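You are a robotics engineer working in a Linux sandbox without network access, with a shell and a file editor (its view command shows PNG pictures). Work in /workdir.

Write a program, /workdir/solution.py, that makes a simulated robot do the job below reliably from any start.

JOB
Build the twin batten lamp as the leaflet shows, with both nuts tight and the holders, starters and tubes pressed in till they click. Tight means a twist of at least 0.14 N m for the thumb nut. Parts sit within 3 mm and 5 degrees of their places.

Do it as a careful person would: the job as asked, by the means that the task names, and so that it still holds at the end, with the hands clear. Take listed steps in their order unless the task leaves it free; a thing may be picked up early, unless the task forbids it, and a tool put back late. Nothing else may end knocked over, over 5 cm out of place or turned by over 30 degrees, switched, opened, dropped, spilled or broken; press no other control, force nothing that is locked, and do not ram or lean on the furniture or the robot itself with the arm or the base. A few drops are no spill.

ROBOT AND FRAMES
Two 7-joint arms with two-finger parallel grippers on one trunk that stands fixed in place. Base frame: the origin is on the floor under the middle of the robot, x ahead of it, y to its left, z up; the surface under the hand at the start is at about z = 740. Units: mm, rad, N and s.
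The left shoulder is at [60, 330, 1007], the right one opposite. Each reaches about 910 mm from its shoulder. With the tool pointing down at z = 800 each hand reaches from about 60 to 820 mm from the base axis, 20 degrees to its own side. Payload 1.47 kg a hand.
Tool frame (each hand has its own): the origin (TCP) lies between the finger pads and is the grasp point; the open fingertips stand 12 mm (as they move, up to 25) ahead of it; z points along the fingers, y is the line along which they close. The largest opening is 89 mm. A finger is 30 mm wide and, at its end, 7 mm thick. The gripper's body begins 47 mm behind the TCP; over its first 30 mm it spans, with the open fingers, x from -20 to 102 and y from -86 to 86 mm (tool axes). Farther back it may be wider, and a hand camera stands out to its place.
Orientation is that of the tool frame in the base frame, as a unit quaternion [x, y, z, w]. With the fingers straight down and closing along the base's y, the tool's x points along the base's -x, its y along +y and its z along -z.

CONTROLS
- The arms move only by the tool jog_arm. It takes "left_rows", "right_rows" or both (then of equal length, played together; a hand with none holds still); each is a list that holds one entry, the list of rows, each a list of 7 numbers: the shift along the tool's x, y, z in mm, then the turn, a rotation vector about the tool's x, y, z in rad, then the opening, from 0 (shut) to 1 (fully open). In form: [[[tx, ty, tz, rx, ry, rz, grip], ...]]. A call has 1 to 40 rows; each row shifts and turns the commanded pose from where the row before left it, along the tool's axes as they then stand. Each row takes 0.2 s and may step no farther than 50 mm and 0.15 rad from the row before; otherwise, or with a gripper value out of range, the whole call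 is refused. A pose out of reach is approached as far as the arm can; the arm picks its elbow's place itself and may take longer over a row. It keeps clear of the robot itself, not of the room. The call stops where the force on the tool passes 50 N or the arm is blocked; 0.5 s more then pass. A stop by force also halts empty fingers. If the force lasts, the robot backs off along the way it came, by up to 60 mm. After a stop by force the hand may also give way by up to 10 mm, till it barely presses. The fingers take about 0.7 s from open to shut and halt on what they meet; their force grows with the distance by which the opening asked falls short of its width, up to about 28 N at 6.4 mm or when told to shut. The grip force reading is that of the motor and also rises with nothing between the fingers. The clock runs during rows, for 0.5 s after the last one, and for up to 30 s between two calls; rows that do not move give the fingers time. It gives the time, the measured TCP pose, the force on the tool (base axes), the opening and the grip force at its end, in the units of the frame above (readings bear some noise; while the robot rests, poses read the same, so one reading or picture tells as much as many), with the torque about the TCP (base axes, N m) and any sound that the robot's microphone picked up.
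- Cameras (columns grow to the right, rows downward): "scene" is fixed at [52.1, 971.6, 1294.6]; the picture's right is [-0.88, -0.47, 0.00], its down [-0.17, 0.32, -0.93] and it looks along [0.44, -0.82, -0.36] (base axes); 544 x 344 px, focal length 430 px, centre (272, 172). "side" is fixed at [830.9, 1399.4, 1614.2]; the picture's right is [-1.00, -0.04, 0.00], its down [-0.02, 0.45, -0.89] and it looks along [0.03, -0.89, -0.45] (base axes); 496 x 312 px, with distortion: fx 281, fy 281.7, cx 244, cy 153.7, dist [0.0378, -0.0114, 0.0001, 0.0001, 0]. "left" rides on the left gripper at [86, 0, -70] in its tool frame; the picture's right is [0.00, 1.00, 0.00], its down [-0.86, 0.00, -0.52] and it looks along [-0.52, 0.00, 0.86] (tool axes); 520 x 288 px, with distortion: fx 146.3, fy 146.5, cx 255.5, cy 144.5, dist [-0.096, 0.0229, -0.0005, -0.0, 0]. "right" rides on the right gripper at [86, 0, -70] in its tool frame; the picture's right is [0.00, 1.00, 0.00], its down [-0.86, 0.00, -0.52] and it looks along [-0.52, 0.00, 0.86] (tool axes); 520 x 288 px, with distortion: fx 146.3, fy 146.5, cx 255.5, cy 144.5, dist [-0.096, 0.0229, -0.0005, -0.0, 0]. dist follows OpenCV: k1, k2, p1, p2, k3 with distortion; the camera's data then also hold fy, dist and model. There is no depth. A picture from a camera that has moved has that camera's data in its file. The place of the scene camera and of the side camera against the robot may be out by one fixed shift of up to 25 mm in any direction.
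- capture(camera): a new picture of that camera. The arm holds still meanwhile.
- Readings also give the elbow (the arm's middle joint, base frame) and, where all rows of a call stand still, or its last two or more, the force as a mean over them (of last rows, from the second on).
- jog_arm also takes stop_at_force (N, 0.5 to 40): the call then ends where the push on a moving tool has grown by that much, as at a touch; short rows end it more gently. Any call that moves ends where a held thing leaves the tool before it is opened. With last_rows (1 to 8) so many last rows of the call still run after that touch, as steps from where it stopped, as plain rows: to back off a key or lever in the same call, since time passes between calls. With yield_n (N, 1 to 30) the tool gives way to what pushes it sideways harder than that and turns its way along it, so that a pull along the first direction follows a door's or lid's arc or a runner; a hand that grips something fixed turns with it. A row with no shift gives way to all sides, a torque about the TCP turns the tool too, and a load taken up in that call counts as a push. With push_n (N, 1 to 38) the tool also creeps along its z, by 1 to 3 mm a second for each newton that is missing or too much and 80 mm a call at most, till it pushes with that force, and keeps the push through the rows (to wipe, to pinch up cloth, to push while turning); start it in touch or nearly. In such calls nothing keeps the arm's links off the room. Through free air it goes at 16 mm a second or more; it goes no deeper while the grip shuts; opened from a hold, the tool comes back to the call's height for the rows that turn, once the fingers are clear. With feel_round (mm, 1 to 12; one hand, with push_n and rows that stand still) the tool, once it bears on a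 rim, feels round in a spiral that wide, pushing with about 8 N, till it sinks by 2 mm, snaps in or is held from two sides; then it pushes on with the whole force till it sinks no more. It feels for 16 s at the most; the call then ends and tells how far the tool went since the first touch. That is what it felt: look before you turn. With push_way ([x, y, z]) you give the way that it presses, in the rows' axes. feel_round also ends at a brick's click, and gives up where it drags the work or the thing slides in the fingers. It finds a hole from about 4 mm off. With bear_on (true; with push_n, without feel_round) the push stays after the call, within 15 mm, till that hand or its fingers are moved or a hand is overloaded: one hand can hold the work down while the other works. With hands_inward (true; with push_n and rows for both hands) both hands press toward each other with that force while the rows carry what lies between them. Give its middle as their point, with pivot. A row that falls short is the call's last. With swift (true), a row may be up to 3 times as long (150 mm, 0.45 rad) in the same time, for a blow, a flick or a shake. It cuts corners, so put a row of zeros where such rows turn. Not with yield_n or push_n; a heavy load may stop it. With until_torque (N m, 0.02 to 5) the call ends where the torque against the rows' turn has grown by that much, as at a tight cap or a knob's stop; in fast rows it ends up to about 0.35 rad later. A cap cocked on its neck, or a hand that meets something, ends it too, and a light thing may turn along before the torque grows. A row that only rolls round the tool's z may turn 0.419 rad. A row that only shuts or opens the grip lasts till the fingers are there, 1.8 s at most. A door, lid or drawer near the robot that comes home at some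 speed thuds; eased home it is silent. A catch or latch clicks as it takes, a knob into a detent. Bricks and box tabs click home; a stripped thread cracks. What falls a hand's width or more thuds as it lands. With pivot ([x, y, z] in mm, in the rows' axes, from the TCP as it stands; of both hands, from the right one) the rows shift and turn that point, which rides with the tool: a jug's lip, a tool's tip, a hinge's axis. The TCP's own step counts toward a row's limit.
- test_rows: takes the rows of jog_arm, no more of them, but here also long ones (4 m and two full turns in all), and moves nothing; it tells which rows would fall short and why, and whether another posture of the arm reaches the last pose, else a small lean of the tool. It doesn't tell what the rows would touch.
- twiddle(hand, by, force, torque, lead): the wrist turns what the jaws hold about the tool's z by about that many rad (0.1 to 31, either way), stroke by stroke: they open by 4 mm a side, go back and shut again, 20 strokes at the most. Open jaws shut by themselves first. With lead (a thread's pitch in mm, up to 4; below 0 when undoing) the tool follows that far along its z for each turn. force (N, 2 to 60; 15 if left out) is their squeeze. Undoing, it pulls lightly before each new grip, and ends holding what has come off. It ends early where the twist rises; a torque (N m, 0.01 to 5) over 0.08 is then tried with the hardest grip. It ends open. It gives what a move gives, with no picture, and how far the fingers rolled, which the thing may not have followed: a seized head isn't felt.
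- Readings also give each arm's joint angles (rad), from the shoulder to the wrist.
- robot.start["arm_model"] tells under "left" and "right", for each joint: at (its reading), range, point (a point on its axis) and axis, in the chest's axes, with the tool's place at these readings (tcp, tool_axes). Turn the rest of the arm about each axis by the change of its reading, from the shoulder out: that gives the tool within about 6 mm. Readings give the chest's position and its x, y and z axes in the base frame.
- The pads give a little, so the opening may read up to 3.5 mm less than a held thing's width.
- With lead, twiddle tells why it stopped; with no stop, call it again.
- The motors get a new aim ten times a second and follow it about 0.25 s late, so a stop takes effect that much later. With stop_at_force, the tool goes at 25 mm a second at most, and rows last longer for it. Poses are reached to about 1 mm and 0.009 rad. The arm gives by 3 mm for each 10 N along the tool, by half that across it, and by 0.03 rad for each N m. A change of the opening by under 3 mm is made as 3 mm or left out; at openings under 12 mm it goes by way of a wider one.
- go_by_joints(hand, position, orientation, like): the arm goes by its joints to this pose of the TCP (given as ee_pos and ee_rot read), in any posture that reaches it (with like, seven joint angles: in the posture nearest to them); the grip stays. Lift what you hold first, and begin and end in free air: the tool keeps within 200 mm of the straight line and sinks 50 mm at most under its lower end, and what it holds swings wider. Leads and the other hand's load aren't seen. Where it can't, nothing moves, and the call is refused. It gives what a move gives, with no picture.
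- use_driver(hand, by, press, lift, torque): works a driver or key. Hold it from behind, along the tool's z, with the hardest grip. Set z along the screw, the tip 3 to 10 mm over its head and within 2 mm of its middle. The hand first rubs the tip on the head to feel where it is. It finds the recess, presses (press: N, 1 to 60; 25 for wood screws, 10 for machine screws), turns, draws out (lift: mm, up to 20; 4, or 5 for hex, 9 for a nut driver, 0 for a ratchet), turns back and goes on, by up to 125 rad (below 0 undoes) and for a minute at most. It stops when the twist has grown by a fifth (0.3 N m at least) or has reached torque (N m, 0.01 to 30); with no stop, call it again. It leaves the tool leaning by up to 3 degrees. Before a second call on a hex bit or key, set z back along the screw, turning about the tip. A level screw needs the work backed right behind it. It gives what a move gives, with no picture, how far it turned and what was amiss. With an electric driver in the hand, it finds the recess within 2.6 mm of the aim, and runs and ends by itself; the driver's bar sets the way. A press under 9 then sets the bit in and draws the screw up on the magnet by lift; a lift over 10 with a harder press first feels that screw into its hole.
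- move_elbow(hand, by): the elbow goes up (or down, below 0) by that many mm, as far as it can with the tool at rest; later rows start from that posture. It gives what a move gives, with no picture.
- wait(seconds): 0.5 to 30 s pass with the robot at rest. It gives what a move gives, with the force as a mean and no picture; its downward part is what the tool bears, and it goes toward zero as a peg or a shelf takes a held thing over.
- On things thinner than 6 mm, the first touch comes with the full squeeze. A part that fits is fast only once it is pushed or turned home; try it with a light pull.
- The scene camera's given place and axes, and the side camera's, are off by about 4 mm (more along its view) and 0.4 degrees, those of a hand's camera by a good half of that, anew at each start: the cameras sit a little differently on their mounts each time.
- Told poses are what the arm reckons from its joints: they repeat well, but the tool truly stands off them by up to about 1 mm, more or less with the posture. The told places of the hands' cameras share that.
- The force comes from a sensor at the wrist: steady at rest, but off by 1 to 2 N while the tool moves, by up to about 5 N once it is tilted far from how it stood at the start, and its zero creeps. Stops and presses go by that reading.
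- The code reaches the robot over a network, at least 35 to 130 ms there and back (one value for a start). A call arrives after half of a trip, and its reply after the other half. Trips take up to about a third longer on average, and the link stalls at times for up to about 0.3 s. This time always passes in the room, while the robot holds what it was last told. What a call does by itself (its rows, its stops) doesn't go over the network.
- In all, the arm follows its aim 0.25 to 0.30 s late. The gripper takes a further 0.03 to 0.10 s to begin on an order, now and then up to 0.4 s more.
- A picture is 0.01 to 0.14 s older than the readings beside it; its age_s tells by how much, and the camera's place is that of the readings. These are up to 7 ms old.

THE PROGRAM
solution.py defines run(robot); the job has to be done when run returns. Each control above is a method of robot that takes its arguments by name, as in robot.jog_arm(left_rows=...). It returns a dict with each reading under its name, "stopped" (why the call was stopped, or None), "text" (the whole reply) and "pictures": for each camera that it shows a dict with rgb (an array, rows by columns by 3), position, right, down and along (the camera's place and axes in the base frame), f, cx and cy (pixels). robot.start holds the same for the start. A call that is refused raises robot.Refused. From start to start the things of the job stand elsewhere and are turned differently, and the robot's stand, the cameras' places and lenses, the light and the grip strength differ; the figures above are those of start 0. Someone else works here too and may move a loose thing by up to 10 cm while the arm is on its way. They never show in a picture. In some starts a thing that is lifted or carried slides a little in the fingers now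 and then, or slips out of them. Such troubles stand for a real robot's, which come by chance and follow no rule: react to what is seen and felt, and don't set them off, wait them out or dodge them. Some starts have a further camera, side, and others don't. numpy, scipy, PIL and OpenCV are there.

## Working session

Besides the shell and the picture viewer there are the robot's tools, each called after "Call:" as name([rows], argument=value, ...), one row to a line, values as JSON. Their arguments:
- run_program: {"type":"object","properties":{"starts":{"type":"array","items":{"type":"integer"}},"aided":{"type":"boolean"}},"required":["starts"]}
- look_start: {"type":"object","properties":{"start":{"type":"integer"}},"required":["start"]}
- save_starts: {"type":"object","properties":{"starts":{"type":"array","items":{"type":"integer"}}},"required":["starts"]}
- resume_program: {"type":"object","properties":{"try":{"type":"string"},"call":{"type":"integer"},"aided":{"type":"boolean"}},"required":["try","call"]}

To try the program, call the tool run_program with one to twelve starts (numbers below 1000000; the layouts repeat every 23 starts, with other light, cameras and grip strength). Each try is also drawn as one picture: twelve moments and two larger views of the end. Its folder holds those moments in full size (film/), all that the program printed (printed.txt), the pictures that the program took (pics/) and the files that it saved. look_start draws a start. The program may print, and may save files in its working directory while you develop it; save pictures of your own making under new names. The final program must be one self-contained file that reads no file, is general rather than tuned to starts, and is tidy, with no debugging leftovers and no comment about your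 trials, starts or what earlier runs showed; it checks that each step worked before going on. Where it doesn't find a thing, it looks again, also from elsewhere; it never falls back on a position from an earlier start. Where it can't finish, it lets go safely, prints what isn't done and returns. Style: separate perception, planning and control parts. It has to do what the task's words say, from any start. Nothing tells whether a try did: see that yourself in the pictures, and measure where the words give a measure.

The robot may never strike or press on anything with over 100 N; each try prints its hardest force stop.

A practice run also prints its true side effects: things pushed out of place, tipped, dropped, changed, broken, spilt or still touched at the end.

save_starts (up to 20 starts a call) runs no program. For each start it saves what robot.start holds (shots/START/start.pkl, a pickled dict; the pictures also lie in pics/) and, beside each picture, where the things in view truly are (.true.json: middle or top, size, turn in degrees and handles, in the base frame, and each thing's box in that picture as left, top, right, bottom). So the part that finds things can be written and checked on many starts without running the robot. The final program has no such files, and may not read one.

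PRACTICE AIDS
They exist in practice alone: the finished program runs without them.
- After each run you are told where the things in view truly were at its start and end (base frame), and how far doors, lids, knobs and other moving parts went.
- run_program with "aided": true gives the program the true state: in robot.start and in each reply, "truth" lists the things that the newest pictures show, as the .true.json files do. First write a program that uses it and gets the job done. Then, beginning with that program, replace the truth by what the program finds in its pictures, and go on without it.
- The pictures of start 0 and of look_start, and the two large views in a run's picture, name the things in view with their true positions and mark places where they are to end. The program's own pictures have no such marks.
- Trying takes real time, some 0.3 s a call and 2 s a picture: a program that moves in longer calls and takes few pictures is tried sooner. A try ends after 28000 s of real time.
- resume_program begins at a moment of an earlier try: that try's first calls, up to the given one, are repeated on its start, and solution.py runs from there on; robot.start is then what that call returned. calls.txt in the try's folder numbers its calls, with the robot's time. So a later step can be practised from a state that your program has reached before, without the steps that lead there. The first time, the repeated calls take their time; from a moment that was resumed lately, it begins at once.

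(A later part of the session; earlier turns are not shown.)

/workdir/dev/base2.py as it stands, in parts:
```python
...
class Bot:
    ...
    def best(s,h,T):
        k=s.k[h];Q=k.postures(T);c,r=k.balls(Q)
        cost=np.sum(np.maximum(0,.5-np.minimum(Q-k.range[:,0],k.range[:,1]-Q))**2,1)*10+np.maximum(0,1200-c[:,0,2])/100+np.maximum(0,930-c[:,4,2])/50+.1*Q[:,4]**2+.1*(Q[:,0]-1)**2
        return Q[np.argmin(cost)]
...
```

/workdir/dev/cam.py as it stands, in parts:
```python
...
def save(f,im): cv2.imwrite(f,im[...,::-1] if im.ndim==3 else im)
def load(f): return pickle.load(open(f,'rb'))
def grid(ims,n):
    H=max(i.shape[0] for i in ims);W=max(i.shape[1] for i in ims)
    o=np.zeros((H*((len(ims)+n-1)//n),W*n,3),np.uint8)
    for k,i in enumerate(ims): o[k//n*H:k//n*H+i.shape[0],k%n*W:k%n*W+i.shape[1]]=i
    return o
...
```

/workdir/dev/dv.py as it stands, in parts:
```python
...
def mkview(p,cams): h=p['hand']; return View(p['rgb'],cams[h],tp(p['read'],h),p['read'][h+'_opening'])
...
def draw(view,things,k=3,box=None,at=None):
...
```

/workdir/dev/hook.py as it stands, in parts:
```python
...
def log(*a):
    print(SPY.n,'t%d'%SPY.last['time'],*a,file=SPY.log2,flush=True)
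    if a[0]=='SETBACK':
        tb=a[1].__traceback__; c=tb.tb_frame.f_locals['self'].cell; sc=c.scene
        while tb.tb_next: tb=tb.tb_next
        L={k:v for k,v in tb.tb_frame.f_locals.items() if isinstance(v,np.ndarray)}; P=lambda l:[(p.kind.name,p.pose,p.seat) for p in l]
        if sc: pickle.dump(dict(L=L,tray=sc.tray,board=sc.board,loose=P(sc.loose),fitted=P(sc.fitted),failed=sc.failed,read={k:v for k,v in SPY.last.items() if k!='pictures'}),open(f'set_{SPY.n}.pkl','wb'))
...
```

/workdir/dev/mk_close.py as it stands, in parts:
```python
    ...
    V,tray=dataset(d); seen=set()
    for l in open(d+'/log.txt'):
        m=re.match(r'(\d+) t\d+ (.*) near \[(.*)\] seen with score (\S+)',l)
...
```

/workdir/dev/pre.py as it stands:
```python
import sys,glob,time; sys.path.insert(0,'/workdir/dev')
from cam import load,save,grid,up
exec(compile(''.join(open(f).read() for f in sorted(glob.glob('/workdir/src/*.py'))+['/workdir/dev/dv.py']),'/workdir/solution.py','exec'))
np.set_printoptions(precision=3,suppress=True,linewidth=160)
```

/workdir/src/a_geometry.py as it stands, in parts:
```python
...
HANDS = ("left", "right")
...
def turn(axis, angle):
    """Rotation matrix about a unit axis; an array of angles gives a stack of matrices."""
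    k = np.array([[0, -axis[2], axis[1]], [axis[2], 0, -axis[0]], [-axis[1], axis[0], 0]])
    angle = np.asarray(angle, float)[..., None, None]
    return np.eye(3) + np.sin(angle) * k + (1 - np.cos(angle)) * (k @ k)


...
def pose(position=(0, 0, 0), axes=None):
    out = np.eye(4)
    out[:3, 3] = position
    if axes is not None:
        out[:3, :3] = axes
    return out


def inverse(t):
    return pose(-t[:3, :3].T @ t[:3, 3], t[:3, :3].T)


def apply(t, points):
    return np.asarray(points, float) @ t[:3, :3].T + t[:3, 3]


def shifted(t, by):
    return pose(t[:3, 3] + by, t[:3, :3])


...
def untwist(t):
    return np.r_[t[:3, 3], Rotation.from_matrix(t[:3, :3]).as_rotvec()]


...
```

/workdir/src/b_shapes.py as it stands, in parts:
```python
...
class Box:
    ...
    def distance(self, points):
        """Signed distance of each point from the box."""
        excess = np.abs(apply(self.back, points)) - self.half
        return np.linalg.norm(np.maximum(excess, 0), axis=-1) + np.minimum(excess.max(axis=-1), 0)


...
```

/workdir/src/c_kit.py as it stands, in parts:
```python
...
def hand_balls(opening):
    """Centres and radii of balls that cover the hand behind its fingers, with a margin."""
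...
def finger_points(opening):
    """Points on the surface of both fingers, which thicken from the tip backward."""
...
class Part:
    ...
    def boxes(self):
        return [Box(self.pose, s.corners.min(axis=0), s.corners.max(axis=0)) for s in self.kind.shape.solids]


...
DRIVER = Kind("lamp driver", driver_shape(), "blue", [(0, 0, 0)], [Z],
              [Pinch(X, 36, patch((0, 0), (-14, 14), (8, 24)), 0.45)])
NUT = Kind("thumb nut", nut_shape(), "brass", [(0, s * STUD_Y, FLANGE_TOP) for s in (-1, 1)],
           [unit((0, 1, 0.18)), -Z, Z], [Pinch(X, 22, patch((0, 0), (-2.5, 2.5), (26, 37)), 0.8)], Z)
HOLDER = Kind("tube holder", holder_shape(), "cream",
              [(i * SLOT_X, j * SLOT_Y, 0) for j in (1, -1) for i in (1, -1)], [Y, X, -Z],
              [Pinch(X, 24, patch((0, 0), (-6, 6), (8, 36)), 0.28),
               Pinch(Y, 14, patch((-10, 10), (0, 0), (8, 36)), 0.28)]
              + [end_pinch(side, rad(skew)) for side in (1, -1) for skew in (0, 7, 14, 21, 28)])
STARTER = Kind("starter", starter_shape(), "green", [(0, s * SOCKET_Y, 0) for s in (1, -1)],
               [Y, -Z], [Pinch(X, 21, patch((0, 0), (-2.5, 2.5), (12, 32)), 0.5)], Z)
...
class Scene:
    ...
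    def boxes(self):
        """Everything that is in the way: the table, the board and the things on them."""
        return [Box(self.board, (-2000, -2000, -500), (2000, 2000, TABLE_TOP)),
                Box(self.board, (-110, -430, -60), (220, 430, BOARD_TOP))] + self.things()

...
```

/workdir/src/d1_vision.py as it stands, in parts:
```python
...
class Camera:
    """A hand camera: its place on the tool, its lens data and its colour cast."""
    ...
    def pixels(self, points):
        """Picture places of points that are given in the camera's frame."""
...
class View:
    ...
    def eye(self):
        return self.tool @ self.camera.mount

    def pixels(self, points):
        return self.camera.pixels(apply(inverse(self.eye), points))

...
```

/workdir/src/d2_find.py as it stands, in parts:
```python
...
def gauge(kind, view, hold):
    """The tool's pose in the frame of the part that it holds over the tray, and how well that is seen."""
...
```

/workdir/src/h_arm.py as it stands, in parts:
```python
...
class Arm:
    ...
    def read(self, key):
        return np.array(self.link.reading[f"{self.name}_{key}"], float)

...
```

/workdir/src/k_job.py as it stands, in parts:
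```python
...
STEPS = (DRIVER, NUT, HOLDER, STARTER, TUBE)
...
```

```bash
cd /workdir; python3 dev/sm.py 019 > /tmp/sm019.txt; for s in 47 55 57; do sed -n "/# 019_start$s/,/# 019_start$((s+1))/p" /tmp/sm019.txt | cut -c1-700; done
```

```text
# 019_start47
 !36:follo 0.78 [-0.02  0.13  0.46]
87 driv l  p0.78 g0.73(1.1,1,0) (0.2 -0.1|2.3) F7/2 P-0.8 c0.71
115 nut l  p0.55 g0.86(0.8,1,0) ref1.1 (-0.1 0.3|4.6) F1/0 P-4.6 c0.70 tw18.9 tw18.9 tw0.3 c0.77
158 nut l  p0.66 g0.87(6.2,6,0) ref1.8 (-0.0 0.1|4.6) F1/0 P-4.6 c0.68 tw18.9 tw18.9 tw0.3 c0.84
201 hold l  p0.78 g0.71(0.1,1,0) ref7.0 (0.1 -0.6|9.8) (-0.8 0.9|11.1) (1.6 1.0|11.6) (-1.6 -0.1|10.3) (0.6 -1.1|10.7) (-0.1 -1.6|9.9) 11.5 11.5 10.2 11.6 10.6 11.6 11.5 11.6 11.6 11.6 g0.64(1.8,1,-0) ref11.4 (0.6 -0.1|7.5) F18/3 P+0.1 c0.63
295 hold r  p0.79 g0.68(1.0,3,0) ref9.3 (0.5 0.3|6.5) F13/2 P+0.1 c0.53
328 hold r  p0.67 g0.80(0.0,1,-0) ref8.0 (0.3 0.3|7.0) F13/5 P+-0.3 c0.55
362 hold r relay p0.66 laid-0.1
379 hold l  p0.72 !388:SETBA tool; the commanded pose is now the measured one !406:follo 0.75 [0.11 0.43 0.55]
434 hold l  p0.65 g0.62(4.5,6,0) ref11.5 (0.4 -1.1|7.4) F15/4 P+-0.1 c0.54
469 star r relay p0.45 laid0.3
487 star r  p0.46 !498:SETBA tool; the commanded pose is now the measured one !514:follo 0.74 [0.09 0.53 0.32]
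532 star r  !533:SETBA the right arm has no clear path !548:follo 0.76 [0.46 0.48 0.43]
557 star r  p0.81 g0.81(0.3,0,-5) ref7.9 (0.5 -0.1|1.6) F15/6 P+0.5 c0.63
590 star r  p0.62 g0.69(0.4,0,4) ref8.5 (0.8 -0.3|5.5) F11/1>(1.0 0.1|4.9) (0.2 -0.1|5.8) F10/2>(0.7 0.0|5.0) (-1.5 0.6|7.8) (-0.3 0.2|6.2) F10/2>(0.2 0.1|5.0) (-0.8 -1.0|6.9) F10/2>(0.5 -0.1|5.1) (0.2 -0.1|5.6) F11/3>(0.3 -0.0|5.3) 7.6 7.6 7.6 7.7 7.9 8.0 7.9 7.7 5.6 F10/3>(-0.3 0.6|5.4) ref7.7 g0.59(0.2,0,0) ref7.9 (0.4 0.4|6.1) F11/1>(0.5 0.8|5.8) (0.3 -1.6|7.8) (-0.6 -0.5|7.7) (-1.0 0.4|6.8) F10/1>(-0.5 1.1|5.9) (1.1 -1.1|7.8) (-0.5 1.4|6.4) F10/2>(0.1 1.4|6.0) 8.0 6.3 F10/2>(0.5 0.9|5.0) 7.8 7.8 5.2 F10/4>(0.6 1.2|4.8) 7.6 6.7 F10/4>(0.8 1.2|5.0) 7.6 ref7.8 5.4 F11/2>(0.3 2.0|5.0) laid-0.2 !773:SETBA the starter does not go into its seat !787:follo 0.77 [-0.06 -0.13  0.58]
796 star r  p0.61 g0.67(1.2,1,8) !805:room -1.1288668546179643 laid1.3 !813:SETBA the starter sits badly in the fingers !827:follo 0.73 [-0.11 -0.26  0.71]
841 star r relay p0.65 laid-0.1
858 star r  p0.82 g0.60(0.8,1,-2) ref8.6 (0.5 0.3|1.4) F23/5 P+0.2 c0.61
897 tube l  p0.87 g0.63(0.6,0,0) (1.4 -0.3|-1.5) F17/4 P+-1.4 c0.49
925 tube l  p0.82 !936:SETBA the left hand lost its part !954:follo 0.71 [ 0.2  -0.23  0.47]
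958 tube l  p0.89 g0.74(0.3,1,-0) (0.5 -0.1|-0.5) F17/5 P+-0.8 c0.74 !985:END real 3274
# 019_start48
# 019_start55
 !36:follo 0.89 [ 0.21 -0.13 -0.04]
87 driv l  p0.81 g0.79(0.8,1,0) (0.0 -0.2|1.9) F7/1 P-1.6 c0.80
114 nut l  p0.80 g0.83(0.6,1,0) ref0.0 (-0.5 0.9|4.8) F1/0 P-4.8 c0.80 tw18.9 tw18.9 tw0.2 c0.80
158 nut l  p0.79 g0.93(1.7,0,0) ref2.0 (-0.0 -0.3|4.8) F1/1 P-4.8 c0.77 tw18.9 tw18.9 tw0.3 c0.84
201 hold r  p0.79 g0.64(0.3,1,-0) ref9.4 (1.3 -0.4|7.9) F20/5 P+0.0 c0.56
242 hold r  p0.78 g0.79(0.5,1,-1) ref8.7 (0.2 0.4|6.7) F14/2 P+-0.0 c0.58
277 hold l relay p0.80 laid-0.9
293 hold l  p0.75 g0.81(0.2,1,0) ref9.1 (0.1 -0.5|8.8) (-0.8 -0.2|6.8) F15/3 P+0.0 c0.61
332 hold r relay p0.76 !338:SETBA the fingers missed the tube holder !354:follo 0.89 [-0.    0.35  0.07]
372 hold r  p0.73 g0.71(0.2,1,0) ref9.6 (0.2 0.3|7.2) F18/4 P+0.1 c0.57
406 star r  p0.47 g0.76(0.5,0,-1) ref7.3 (-0.2 0.8|6.2) F10/3>(-0.3 0.7|5.7) (0.2 -1.0|7.9) (1.4 -0.4|8.0) (-0.8 0.1|6.3) F10/3>(-0.7 0.7|5.3) (0.5 0.5|6.7) F10/4>(0.0 0.7|6.2) (-0.9 -0.3|6.6) F11/5>(-0.9 0.3|5.3) 7.9 8.0 7.6 7.6 7.8 7.8 7.8 7.8 7.8 8.1 g0.79(0.2,0,-0) ref7.9 (-0.3 1.2|6.5) F10/4>(-0.1 1.2|6.3) (-0.3 0.1|7.2) F11/3>(0.1 1.0|6.7) (0.8 -0.5|8.4) (-0.3 -1.2|8.1) (0.9 0.6|7.1) F10/3>(0.8 0.8|6.6) (-0.8 -0.5|7.4) F12/3>(-0.5 0.4|6.8) 7.8 8.2 8.0 6.5 F10/5>(0.9 0.6|6.3) 8.1 8.2 7.6 8.1 7.9 7.9 !577:SOUND heard: pop laid-0.5 !581:SETBA the starter does not go into its seat !595:follo 0.92 [ 0.48 -0.63 -0.19]
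608 star r  p0.50 g0.76(0.6,0,-0) ref8.5 (-0.1 0.2|3.5) F30/8 P-2.6 c0.60 F21/6 H+0.6 c0.58 !667:RECOU 4 5 c0.71 F43/7 H-0.2 F42/7 H-0.0 c0.66 c0.63 F42/8 H--0.1 F43/7 H--0.1 c0.60 c0.44 F42/6 H--0.2 F42/7 H-0.1 c0.67 c0.11 c0.15 !818:SETBA the tube holder is not in its seat !832:follo 0.89 [ 1.19 -0.75 -0.  ]
845 hold r  p0.76 g0.67(0.3,1,0) ref11.4 (0.7 -0.8|8.6) (-0.1 1.4|7.0) F17/3 P+-0.2 c0.55 c0.54 F42/6 H-0.5 F42/6 H-0.5 c0.61
932 star r  p0.52 g0.77(0.5,0,-1) ref8.7 (0.5 -0.2|1.6) F18/4 P+0.3 c0.58
974 tube l  p0.81 !982:SETBA the left hand lost its part !999:follo 0.9 [ 1.38 -0.79  0.08]
1003 tube l  p0.84 g0.70(0.2,1,0) (-0.2 -0.4|-0.1) F12/2 P+-0.3 c0.60
1031 tube l  p0.92 g0.92(0.3,0,-0) (0.4 -0.0|0.0) F20/5 P+-0.2 c0.79 !1059:END real 3045
# 019_start56
# 019_start57
 !37:follo 0.87 [-0.51  0.25 -0.21]
91 driv l  p0.78 g0.81(0.4,1,0) (0.1 0.5|1.6) F7/2 P-1.2 c0.73
118 nut l  p0.83 g0.85(0.1,1,-0) ref1.1 (0.2 -0.3|4.6) F1/0 P-4.6 c0.70 tw18.7 tw18.9 tw0.5 c0.78
162 nut r  p0.77 g0.87(0.3,1,0) ref0.8 (-0.2 -0.5|4.7) F0/0 P-4.7 c0.84 tw19.0 tw19.0 tw0.1 c0.82
207 hold r relay p0.97 laid-2.2
223 hold l  p0.75 g0.65(0.5,1,0) ref9.4 (0.2 0.3|7.7) F12/1 P+-0.2 c0.58
259 hold r relay p0.75 laid-1.4
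275 hold l  p0.75 g0.67(0.3,1,0) ref9.5 (-0.2 -0.6|7.2) F19/4 P+-0.2 c0.54
312 hold r relay p0.97 laid-0.1
328 hold r  p0.69 g0.78(0.5,0,0) ref10.1 (0.4 0.6|6.6) F13/4 P+-0.2 c0.57
362 hold r relay p0.98 laid-0.0
378 hold r  p0.70 g0.76(0.2,0,-0) ref10.3 (0.3 0.6|6.8) F10/1 P+1.1 c0.62
411 star r  p0.66 g0.64(0.5,0,0) ref7.7 (0.2 0.2|1.6) F17/4 P+0.3 c0.62
445 star r  p0.62 g0.88(0.1,0,3) ref8.4 (-0.1 0.6|5.4) F11/4>(0.2 0.6|5.1) (0.7 -0.1|5.0) F11/4>(0.5 0.1|4.8) (-0.1 -0.2|4.9) F11/3>(-0.1 -0.1|4.8) (-2.1 0.3|8.1) (-1.2 -1.0|8.0) (0.7 -0.6|4.9) F12/4>(0.6 -0.9|4.7) 5.3 F11/7>(0.8 0.1|5.0) 4.5 F11/4>(0.2 -0.9|4.1) F30/6 P-3.8 c0.61 F27/5 H+0.5 c0.64
543 tube r  p0.85 g0.80(0.4,1,0) (1.9 0.7|-0.8) F19/4 P+-0.9 !565:SOUND heard: pop c0.63 F21/4 H+0.5 c0.66
591 tube r  p0.85 g0.77(0.7,1,-0) (0.5 -0.2|-0.1) F17/4 P+-0.2 c0.76 !618:END real 2200
```

```bash
cd /workdir; sed -n '570,582p' runs/019_start55/spy.txt | cut -c1-260; echo; sed -n '556,590p' runs/019_start57/spy.txt | cut -c1-200; cat dev/at.py; cat dev/t_g2.py; head -5 runs/019_start57/calls.txt | cut -c1-200
```

```text
570 jog_ r 1177.7 rt1979 [600.4, 99.1, 805.5] F [-1.1, 0.7, 0.3] w 20.9 {'stop_at_force': 4.0} ["stopped in row 7 (right hand): the force on the tool changed by as much as was asked; the commanded pose now lies on the row's line, as far "]
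571 jog_ r 1179.2 rt1982 [600.8, 97.7, 845.8] F [-0.5, -0.1, -0.3] w 20.9  
572 jog_ r 1180.0 rt1983 [600.7, 98.2, 845.9] F [-0.7, 0.0, -0.5] w 20.9  
573 jog_ r 1181.0 rt1984 [600.6, 97.8, 875.1] F [-0.6, 0.2, -0.4] w 20.9  
574 go_b r 1182.2 rt1986 [590.5, 39.5, 877.4] F [-1.0, 0.5, -0.2] w 20.9 {'dq': 0.01, 'q': [0.199, 0.613, 0.33, 1.595, 0.475, 0.855, -1.688]} 
575 go_b r 1183.4 rt1987 [614.7, -48.2, 845.1] F [1.1, 0.4, 0.5] w 20.9 {'dq': 0.02, 'q': [0.265, 0.571, 0.169, 1.665, 0.187, 0.812, -1.637]} 
576 go_b r 1184.5 rt1990 [641.9, -140.2, 849.5] F [-1.2, 3.1, 1.7] w 20.9 {'dq': 0.01, 'q': [0.377, 0.517, -0.04, 1.721, -0.119, 0.787, -1.581]} 
577 go_b r 1186.8 rt1994 [725.8, -291.3, 832.2] F [0.1, -0.2, 0.0] w 20.9 {'dq': 0.04, 'q': [0.513, 0.696, -0.391, 1.677, -0.747, 0.604, -1.461]} ['heard: pop']
578 jog_ r 1189.1 rt1997 [725.8, -292.0, 796.0] F [-0.1, 0.2, 0.6] w 20.9 {'stop_at_force': 4.0} 
579 jog_ r 1191.7 rt2001 [725.4, -291.9, 787.0] F [0.2, 0.3, 0.7] w 20.9 {'stop_at_force': 4.0} ["stopped in row 10 (right hand): the force on the tool changed by as much as was asked; the commanded pose now lies on the row's line, as far"]
580 jog_ r 1193.5 rt2003 [726.0, -292.7, 787.0] F [0.4, 0.2, 0.3] w 29.9  
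581 jog_ r 1195.2 rt2004 [725.7, -293.6, 862.3] F [0.0, 0.2, 0.3] w 29.9  
582 go_b r 1197.8 rt2006 [655.3, -261.5, 939.1] F [-0.1, 0.1, -0.4] w 29.9 {'dq': 0.02, 'q': [0.431, 0.332, -0.349, 1.777, 0.122, 0.855, 0.045]} 

556 capture right
557 jog_ r 1160.8 rt2070 [491.1, 13.5, 839.7] F [-0.3, -0.2, -0.3] w 15.6  
558 jog_ r 1166.7 rt2078 [493.2, 14.3, 812.5] F [-0.2, 0.0, 0.5] w 15.6 {'stop_at_force': 4.0} ["stopped in row 27 (right hand): the force on the tool changed by as much as was asked; the commanded po
559 jog_ r 1167.9 rt2081 [493.2, 14.6, 812.5] F [-1.7, -1.9, 4.5] w 15.6  
560 jog_ r 1169.1 rt2084 [493.7, 14.6, 812.4] F [-1.5, -1.8, 9.5] w 15.6  
561 jog_ r 1170.3 rt2087 [493.7, 14.6, 812.3] F [-1.6, -2.2, 13.6] w 15.6  
562 jog_ r 1171.5 rt2090 [493.9, 14.7, 812.3] F [-2.0, -3.5, 18.4] w 15.6  ['heard: snap']
563 jog_ r 1172.7 rt2093 [493.8, 14.6, 812.3] F [-3.2, -1.9, 5.7] w 15.6  
564 jog_ r 1174.5 rt2096 [493.7, 14.6, 812.3] F [-0.5, -0.3, 0.1] w 24.4  
565 jog_ r 1176.3 rt2099 [493.9, 13.7, 885.0] F [-0.4, 0.1, -0.1] w 24.4  ['heard: pop']
566 go_b r 1178.3 rt2100 [408.3, -56.0, 894.8] F [0.0, -0.1, -0.5] w 24.4 {'dq': 0.04, 'q': [0.735, -0.098, -0.037, 2.424, -0.169, 0.648, 0.651]} 
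567 jog_ r 1179.7 rt2101 [408.1, -55.9, 894.6] F [0.4, 0.0, -0.2] w 88.9  
568 capture right
569 jog_ r 1180.7 rt2102 [457.2, -47.7, 904.3] F [0.1, -0.1, -0.1] w 88.9  
570 capture right
571 jog_ r 1182.7 rt2105 [456.8, -47.7, 904.5] F [0.0, -0.2, -0.2] w 0.0  
572 go_b r 1184.2 rt2106 [498.7, 70.0, 867.4] F [1.1, -0.3, -0.3] w 0.0 {'dq': 0.04, 'q': [0.723, 0.51, 0.021, 1.642, -0.012, 0.991, 0.485]} 
573 capture right
574 jog_ r 1186.1 rt2108 [500.1, 70.6, 840.8] F [0.9, -0.2, -0.2] w 0.0 {'stop_at_force': 4.0} 
575 jog_ r 1189.7 rt2111 [500.4, 71.0, 827.1] F [0.8, -0.1, 0.2] w 0.0 {'stop_at_force': 4.0} ["stopped in row 15 (right hand): the force on the tool changed by as much as was asked; the commanded pos
576 jog_ r 1190.9 rt2114 [500.9, 71.0, 827.1] F [0.0, -1.2, 5.3] w 0.0  
577 jog_ r 1192.0 rt2117 [500.8, 71.1, 827.0] F [-0.7, -2.5, 9.3] w 0.0  
578 jog_ r 1193.2 rt2120 [500.9, 71.1, 827.0] F [-1.1, -2.5, 12.5] w 0.0  
579 jog_ r 1194.4 rt2123 [503.3, 71.1, 827.1] F [1.5, -2.1, 15.5] w 0.0  
580 jog_ r 1195.8 rt2127 [503.3, 71.2, 827.0] F [-0.9, -3.6, 20.5] w 0.0  ['heard: snap']
581 jog_ r 1197.2 rt2130 [502.7, 71.0, 827.2] F [0.0, -0.8, 4.5] w 0.0  
582 jog_ r 1198.4 rt2132 [502.2, 71.1, 869.1] F [1.2, 0.3, -0.3] w 0.0  
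583 go_b r 1200.1 rt2134 [406.8, -39.8, 894.8] F [0.2, 0.0, 0.1] w 0.0 {'dq': 0.01, 'q': [0.778, -0.054, -0.038, 2.37, -0.209, 0.686, 0.89]} 
584 jog_ r 1201.5 rt2135 [406.7, -39.9, 895.0] F [0.1, -0.2, -0.2] w 88.9  
585 capture right
586 jog_ r 1202.5 rt2136 [456.1, -40.3, 905.0] F [0.3, 0.2, -0.2] w 88.9  
587 capture right
588 go_b r 1206.2 rt2141 [629.7, -55.8, 870.0] F [-0.1, 0.0, -0.2] w 88.9 {'dq': 0.03, 'q': [0.525, 0.511, -0.072, 1.691, -0.033, 0.752, 0.309]} 
589 capture right
590 jog_ r 1207.2 rt2142 [677.7, -47.0, 879.8] F [0.1, -0.4, 0.1] w 88.9  
# at.py "018s31:208:nut ..." k box cols : crop on the true part nearest to the camera's foot
exec(open('/workdir/dev/pre.py').read()); ims=[]; k,box,cols=map(int,sys.argv[2:5])
for spec in sys.argv[1].split():
    r,n,name=spec.split(':'); d='/workdir/runs/'+r.replace('s','_start'); cams={}
    for h in HANDS: c,T=load(f'{d}/cal_{h}.pkl'); cams[h]=Camera.__new__(Camera); cams[h].__dict__.update(c)
    n=min((int(f.split('_')[-1][:-4]) for f in glob.glob(d+'/cap_*.pkl')),key=lambda m:abs(m-int(n))); p=load(f'{d}/cap_{n:04d}.pkl'); v=mkview(p,cams)
    t=min((t for t in p['truth'] if name in t['name']),key=lambda t:np.linalg.norm((t['centre']-v.eye[:3,3])[:2]))
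    im=draw(v,[],k=k,box=box,at=v.pixels(np.array([t['centre']]))[0]); cv2.putText(im,'%s %d tilt %d'%(r,n,t['tilt']),(2,14),0,.5,(255,255,0),1); ims.append(im); print(spec,t['centre'],t['tilt'],t['foot_top_z'])
save('/tmp/a.png',grid(ims,cols))
exec(open('/workdir/dev/pre.py').read())
K={k.name:k for k in (DRIVER,NUT,HOLDER,STARTER,TUBE)}; out={}
for a in sys.argv[3:]: exec(a)
for d in sorted(glob.glob('/workdir/runs/'+sys.argv[1]+'_*')):
    cams={}
    for h in HANDS:
        c,T=load(f'{d}/cal_{h}.pkl'); cams[h]=Camera.__new__(Camera); cams[h].__dict__.update(c)
    for f in sorted(glob.glob(d+'/cap_*.pkl')):
        p=load(f); t=p['tag']
        if not isinstance(t,tuple) or t[0]!='hover' or not any(a in t[1] for a in sys.argv[2].split(',')): continue
        k=K[t[1]]; v=mkview(p,cams); h,sc=gauge(k,v,t[2]); T=v.tool@inverse(h)
        x=min([x for x in p['truth'] if x['name']==k.name],key=lambda x:np.linalg.norm(np.array(x['centre'])-apply(T,k.middle)))
        out.setdefault(k.name,[]).append((x['tilt'],round(np.degrees(angle_between(T[:3,2],Z))),round(100*sc)))
for k,v in out.items(): print(k,' '.join('%d:%d(%d)'%x for x in sorted(v)))
1 3.6 s go_by_joints
2 8.0 s go_by_joints
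3 8.0 s capture
4 10.8 s go_by_joints
5 10.8 s capture
```

```bash
cd /workdir; cat > dev/t_g3.py <<'E'
exec(open('/workdir/dev/pre.py').read())
K={k.name:k for k in STEPS}; ims=[]
for d in sorted(glob.glob('/workdir/runs/'+sys.argv[1])):
    cams={}
    for h in HANDS:
        c,T=load(f'{d}/cal_{h}.pkl'); cams[h]=Camera.__new__(Camera); cams[h].__dict__.update(c)
    for f in sorted(glob.glob(d+'/cap_*.pkl')):
        p=load(f); t=p['tag']
        if not isinstance(t,tuple) or t[0]!='hover' or sys.argv[2] not in t[1]: continue
        k=K[t[1]]; v=mkview(p,cams); h,sc=gauge(k,v,t[2]); T=v.tool@inverse(h)
        im=draw(v,[(k.shape,T,True)],k=7,box=130); raw=draw(v,[],k=7,box=130,at=v.pixels(apply(T,k.shape.corners)).mean(0)); cv2.putText(im,'%s %s %.2f'%(d[-2:],f[-8:-4],sc),(2,14),0,.5,(255,255,0),1); ims+=[im,raw]
        print(d[-2:],f[-8:-4],round(sc,2),untwist(t[2]@inverse(h))*[1,1,1,57,57,57],'closing line in part frame',h[:3,1],'tilt',np.degrees(np.arccos(-h[2,2])).round())
save('/tmp/a.png',grid(ims,6))
E
OMP_NUM_THREADS=1 python3 dev/t_g3.py '019_start[45][57]' starter
```

```text
47 0566 0.81 [ 0.069 -0.255  0.239 -0.044 -0.06  -4.9  ] closing line in part frame [-0.848 -0.529  0.001] tilt 48.0
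47 0599 0.69 [ 0.269 -0.266  0.039  0.035 -0.133  3.699] closing line in part frame [-0.985  0.175  0.002] tilt 54.0
47 0681 0.59 [-0.106 -0.161  0.14  -0.02  -0.038  0.338] closing line in part frame [-0.984  0.181  0.003] tilt 54.0
47 0805 0.67 [-0.432 -1.075  0.147 -0.665  0.189  8.412] closing line in part frame [-0.979  0.206 -0.002] tilt 53.0
47 0868 0.6 [-0.167 -0.811  0.22  -0.961  0.047 -1.937] closing line in part frame [-0.997  0.073  0.001] tilt 47.0
55 0421 0.76 [-0.116  0.529  0.187 -0.208 -0.128 -1.005] closing line in part frame [ 0.981  0.194 -0.002] tilt 48.0
55 0494 0.79 [-0.041 -0.203  0.137 -0.292 -0.023 -0.43 ] closing line in part frame [ 0.98   0.201 -0.001] tilt 49.0
55 0623 0.76 [-0.224  0.552  0.161  0.28  -0.079 -0.411] closing line in part frame [ 0.983  0.186 -0.002] tilt 48.0
55 0947 0.77 [-0.377  0.289  0.245  0.176  0.116 -1.158] closing line in part frame [ 0.569  0.822 -0.001] tilt 42.0
57 0420 0.64 [ 0.003 -0.445  0.2   -0.396  0.132  0.49 ] closing line in part frame [-0.998  0.067 -0.002] tilt 48.0
57 0456 0.88 [-0.072 -0.021  0.08   0.109  0.053  3.037] closing line in part frame [-0.986  0.168 -0.001] tilt 54.0
```

View /tmp/a.png

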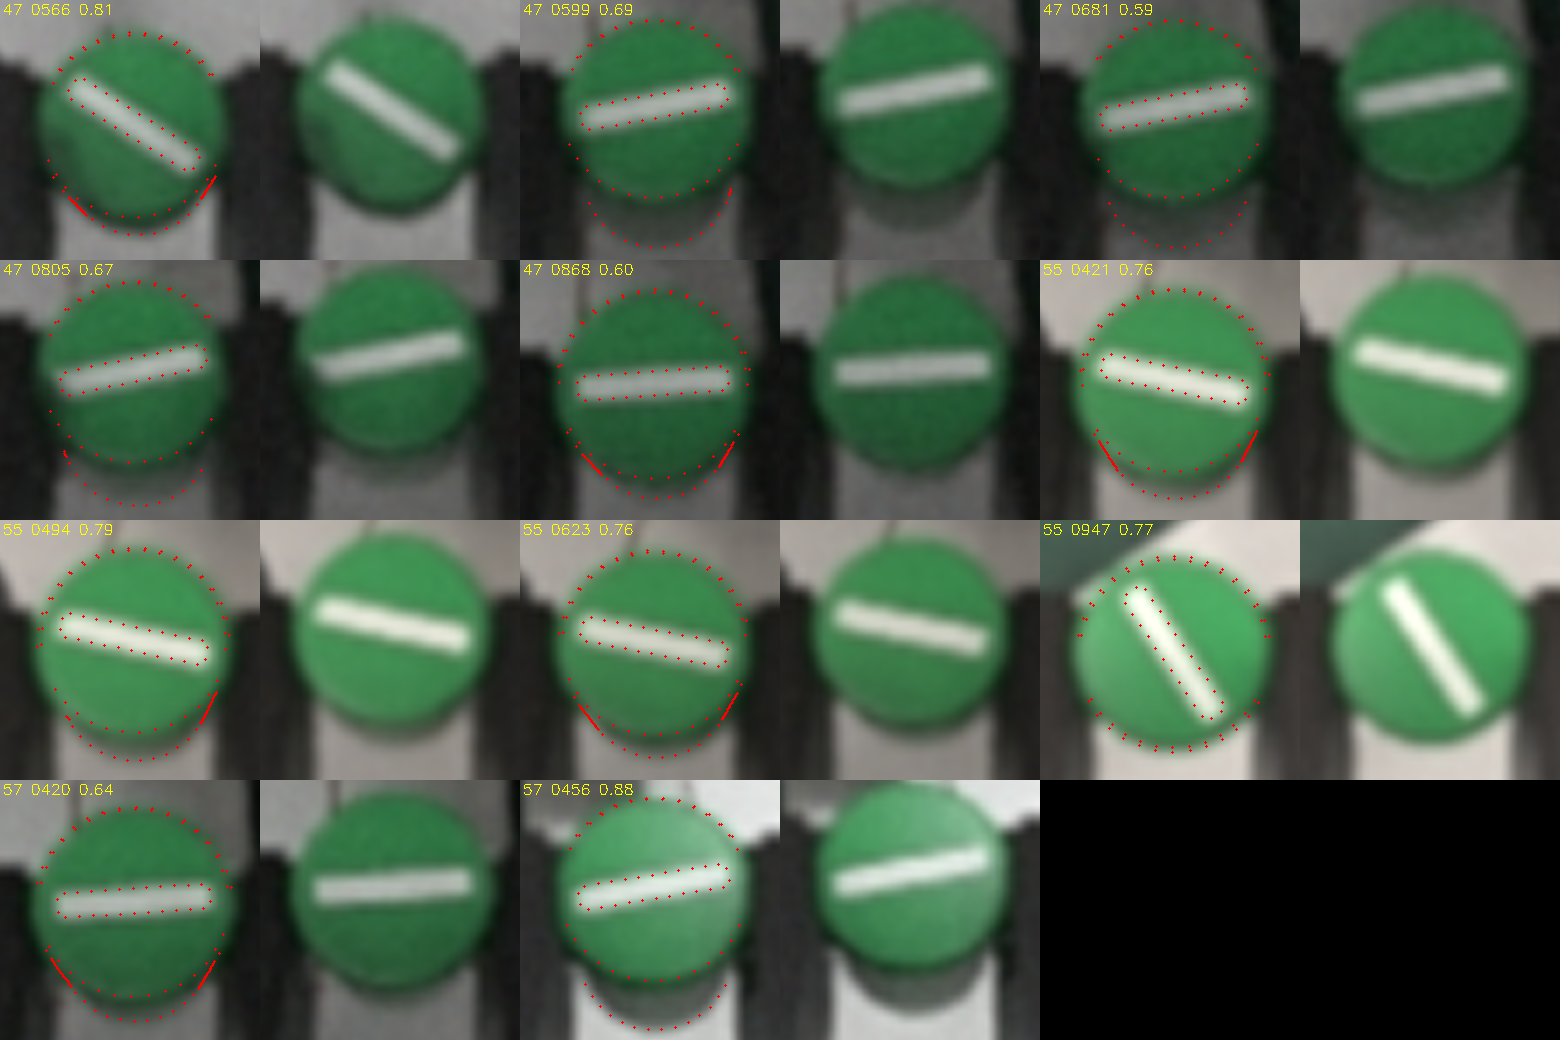

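```bash
cd /workdir; cat > dev/t_room.py <<'E'
exec(open('/workdir/dev/pre.py').read()); import re,os
K={k.name:k for k in STEPS}
if not os.path.exists('/tmp/room.pkl'):
  S=[]
  for d in sorted(glob.glob('/workdir/runs/01[689]_*')):
    cams={}; tr={}
    for h in HANDS:
        c,tr[h]=load(f'{d}/cal_{h}.pkl'); cams[h]=Camera.__new__(Camera); cams[h].__dict__.update(c); cams[h].__dict__.setdefault('white',np.ones(3))
    cur=None; kind=None
    for l in open(d+'/log.txt'):
        m=re.search(r'== (.*) (left|right) (None|\(.*?\))',l)
        if m: kind=m[1]; seat=eval(m[3]); cur=None
        if kind!='starter': continue
        if ' gauge ' in l:
            n=int(l.split()[0]); p=load(f'{d}/cap_{n:04d}.pkl'); v=mkview(p,cams); h,sc=gauge(STARTER,v,p['tag'][2]); cur=dict(id=d[-11:]+':%d'%n,hold=h,seat=seat,z=[],mount=v.camera.mount); S.append(cur)
        if ' touch ' in l and cur: cur['z'].append(float(l.replace(']',' ').split()[-1]))
  pickle.dump(S,open('/tmp/room.pkl','wb'))
things=[(k.name[-6:]+str(s[:2]),b) for k in (DRIVER,NUT,HOLDER) for s in k.seats for b in Part(k,pose(s)).boxes()]
rows=[]
for s in load('/tmp/room.pkl'):
    if len(s['z'])<2: continue
    h=s['hold']; eye=(h@s['mount'])[:3,3]; h=shifted(h,(s['z'][0]-8)*eye/eye[2]); best=None
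    for yaw in (0,np.pi):
        T=pose(s['seat'],turn(Z,yaw))@h; P=finger_points(21); c,r=hand_balls(21)
        f=min((b.distance(apply(T,P)).min(),n,tuple(P[b.distance(apply(T,P)).argmin()].round().tolist())) for n,b in things)
        g=min(((b.distance(apply(T,c))-r).min(),n,tuple(c[(b.distance(apply(T,c))-r).argmin()].round().tolist())) for n,b in things)
        if best is None or min(f[0],g[0])>min(best[0][0],best[1][0]): best=f,g,T
    f,g,T=best; rows.append((min(s['z'][1:]),'%s zmin %.1f n%d tilt %d head %d tcpz %.0f | fing %.1f %s %s | ball %.1f %s %s'%(s['id'],min(s['z'][1:]),len(s['z'])-1,np.degrees(np.arccos(-T[2,2])),np.degrees(np.arctan2(-T[0,2],-T[1,2]*np.sign(s['seat'][1]))),T[2,3],*f,*g)))
for z,r in sorted(rows)[::-1][:34]: print(r)
E
OMP_NUM_THREADS=1 python3 dev/t_room.py
```

```text
016_start12:711 zmin 7.7 n16 tilt 42 head -10 tcpz 36 | fing 3.0 holder(-46.0, 153.0) (-9.0, 35.0, -13.0) | ball 2.4 holder(-46.0, 153.0) (0.0, 30.0, -30.0)
016_start12:655 zmin 7.7 n16 tilt 56 head 168 tcpz 32 | fing 2.9 mb nut(0, 54.0) (-15.0, -18.0, -13.0) | ball -6.4 mb nut(0, 54.0) (0.0, -30.0, -30.0)
018_start27:750 zmin 6.6 n1 tilt 48 head 37 tcpz 35 | fing 8.6 holder(46.0, -153.0) (-15.0, 10.0, -13.0) | ball 6.5 holder(46.0, -153.0) (0.0, 30.0, -30.0)
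019_start55:494 zmin 6.5 n16 tilt 48 head 168 tcpz 29 | fing 3.3 mb nut(0, 54.0) (-15.0, -18.0, -13.0) | ball -6.0 mb nut(0, 54.0) (0.0, -30.0, -30.0)
/016_start9:388 zmin 6.3 n1 tilt 47 head 172 tcpz 35 | fing 4.7 mb nut(0, 54.0) (-15.0, -18.0, -13.0) | ball 0.6 mb nut(0, 54.0) (0.0, -30.0, -30.0)
019_start55:421 zmin 6.2 n16 tilt 48 head 168 tcpz 30 | fing 3.0 mb nut(0, 54.0) (-15.0, -18.0, -13.0) | ball -5.3 mb nut(0, 54.0) (0.0, -30.0, -30.0)
019_start56:382 zmin 6.2 n1 tilt 48 head -168 tcpz 34 | fing 5.2 mb nut(0, 54.0) (-15.0, 18.0, -13.0) | ball -1.6 mb nut(0, 54.0) (0.0, 30.0, -30.0)
019_start47:599 zmin 5.5 n16 tilt 54 head -169 tcpz 32 | fing 3.6 mb nut(0, 54.0) (-15.0, 18.0, -13.0) | ball -4.2 mb nut(0, 54.0) (0.0, 30.0, -30.0)
019_start47:681 zmin 5.2 n16 tilt 54 head -169 tcpz 32 | fing 3.5 mb nut(0, 54.0) (-15.0, 18.0, -13.0) | ball -4.7 mb nut(0, 54.0) (0.0, 30.0, -30.0)
019_start46:487 zmin 4.8 n4 tilt 48 head -169 tcpz 30 | fing 3.4 mb nut(0, 54.0) (-15.0, 18.0, -13.0) | ball -4.4 mb nut(0, 54.0) (0.0, 30.0, -30.0)
/016_start3:483 zmin 4.6 n1 tilt 47 head 15 tcpz 32 | fing 6.2 holder(46.0, 153.0) (-15.0, -18.0, -13.0) | ball -3.9 holder(46.0, 153.0) (0.0, -30.0, -30.0)
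019_start57:456 zmin 4.5 n8 tilt 54 head 170 tcpz 32 | fing 4.6 mb nut(0, -54.0) (-15.0, 18.0, -13.0) | ball -4.2 mb nut(0, -54.0) (0.0, 30.0, -30.0)
019_start49:482 zmin 4.2 n1 tilt 47 head -168 tcpz 31 | fing 3.5 mb nut(0, 54.0) (-15.0, 18.0, -13.0) | ball -3.7 mb nut(0, 54.0) (0.0, 30.0, -30.0)
019_start55:623 zmin 3.5 n1 tilt 47 head 169 tcpz 31 | fing 3.3 mb nut(0, 54.0) (-15.0, -18.0, -13.0) | ball -3.8 mb nut(0, 54.0) (0.0, -30.0, -30.0)
016_start10:413 zmin 3.3 n1 tilt 52 head -168 tcpz 33 | fing 4.1 mb nut(0, 54.0) (-15.0, 18.0, -13.0) | ball -4.1 mb nut(0, 54.0) (0.0, 30.0, -30.0)
019_start53:393 zmin 3.0 n2 tilt 49 head -169 tcpz 34 | fing 5.4 mb nut(0, -54.0) (-15.0, -18.0, -13.0) | ball -2.7 mb nut(0, -54.0) (0.0, -30.0, -30.0)
019_start56:443 zmin 3.0 n1 tilt 47 head 168 tcpz 32 | fing 3.2 mb nut(0, -54.0) (-15.0, 18.0, -13.0) | ball -3.4 mb nut(0, -54.0) (0.0, 30.0, -30.0)
/016_start3:618 zmin 2.2 n15 tilt 48 head -14 tcpz 35 | fing 6.9 holder(-46.0, -153.0) (-15.0, -18.0, -13.0) | ball -1.2 holder(-46.0, -153.0) (0.0, -30.0, -30.0)
019_start48:465 zmin 1.9 n1 tilt 48 head -167 tcpz 35 | fing 4.3 mb nut(0, 54.0) (-15.0, 18.0, -13.0) | ball -0.8 mb nut(0, 54.0) (0.0, 30.0, -30.0)
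019_start54:454 zmin 1.9 n1 tilt 48 head 34 tcpz 34 | fing 12.7 holder(46.0, -153.0) (-15.0, 10.0, -13.0) | ball 7.6 holder(46.0, -153.0) (0.0, 30.0, -30.0)
019_start50:421 zmin 1.8 n1 tilt 47 head -168 tcpz 36 | fing 5.1 mb nut(0, 54.0) (-15.0, 18.0, -13.0) | ball 0.6 mb nut(0, 54.0) (0.0, 30.0, -30.0)
018_start27:623 zmin 1.8 n1 tilt 46 head -169 tcpz 35 | fing 4.9 mb nut(0, 54.0) (-15.0, 18.0, -13.0) | ball -0.1 mb nut(0, 54.0) (0.0, 30.0, -30.0)
/016_start1:396 zmin 1.8 n1 tilt 48 head 14 tcpz 34 | fing 7.4 holder(46.0, 153.0) (-15.0, -18.0, -13.0) | ball -2.2 holder(46.0, 153.0) (0.0, -30.0, -30.0)
/016_start4:741 zmin 1.8 n1 tilt 49 head -12 tcpz 35 | fing 6.2 holder(-46.0, -153.0) (-9.0, -35.0, -13.0) | ball -1.6 holder(-46.0, -153.0) (0.0, -30.0, -30.0)
018_start39:504 zmin 1.7 n1 tilt 48 head -169 tcpz 34 | fing 5.2 mb nut(0, 54.0) (-15.0, 18.0, -13.0) | ball -0.9 mb nut(0, 54.0) (0.0, 30.0, -30.0)
019_start48:551 zmin 1.7 n1 tilt 71 head -109 tcpz 26 | fing 9.4 mb nut(0, -54.0) (9.0, -35.0, -13.0) | ball 4.8 holder(-46.0, -153.0) (0.0, 30.0, -30.0)
019_start50:476 zmin 1.7 n1 tilt 46 head -11 tcpz 37 | fing 5.2 holder(-46.0, -153.0) (-9.0, -35.0, -13.0) | ball 1.4 holder(-46.0, -153.0) (0.0, -30.0, -30.0)
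018_start29:729 zmin 1.7 n1 tilt 54 head -32 tcpz 34 | fing 6.2 holder(-46.0, -153.0) (-15.0, -10.0, -13.0) | ball -0.8 holder(-46.0, -153.0) (0.0, -30.0, -30.0)
/016_start9:435 zmin 1.7 n1 tilt 70 head -109 tcpz 27 | fing 9.6 mb nut(0, -54.0) (9.0, -32.0, -5.0) | ball 5.4 holder(-46.0, -153.0) (0.0, 30.0, -30.0)
016_start14:375 zmin 1.7 n1 tilt 47 head -170 tcpz 36 | fing 5.1 mb nut(0, 54.0) (-15.0, 18.0, -13.0) | ball 1.0 mb nut(0, 54.0) (0.0, 30.0, -30.0)
/016_start8:429 zmin 1.6 n1 tilt 54 head 26 tcpz 34 | fing 9.1 holder(46.0, -153.0) (-15.0, 18.0, -13.0) | ball -0.9 holder(46.0, -153.0) (0.0, 30.0, -30.0)
/016_start5:548 zmin 1.6 n2 tilt 46 head -171 tcpz 35 | fing 5.3 mb nut(0, 54.0) (-15.0, 18.0, -13.0) | ball 0.9 mb nut(0, 54.0) (0.0, 30.0, -30.0)
016_start14:430 zmin 1.6 n1 tilt 48 head 12 tcpz 34 | fing 6.2 holder(46.0, -153.0) (-9.0, 35.0, -13.0) | ball -1.7 holder(46.0, -153.0) (0.0, 30.0, -30.0)
019_start55:947 zmin 1.6 n1 tilt 41 head 55 tcpz 32 | fing 7.8 holder(46.0, -153.0) (-15.0, -10.0, -13.0) | ball 6.2 holder(46.0, -153.0) (0.0, -30.0, -30.0)
```

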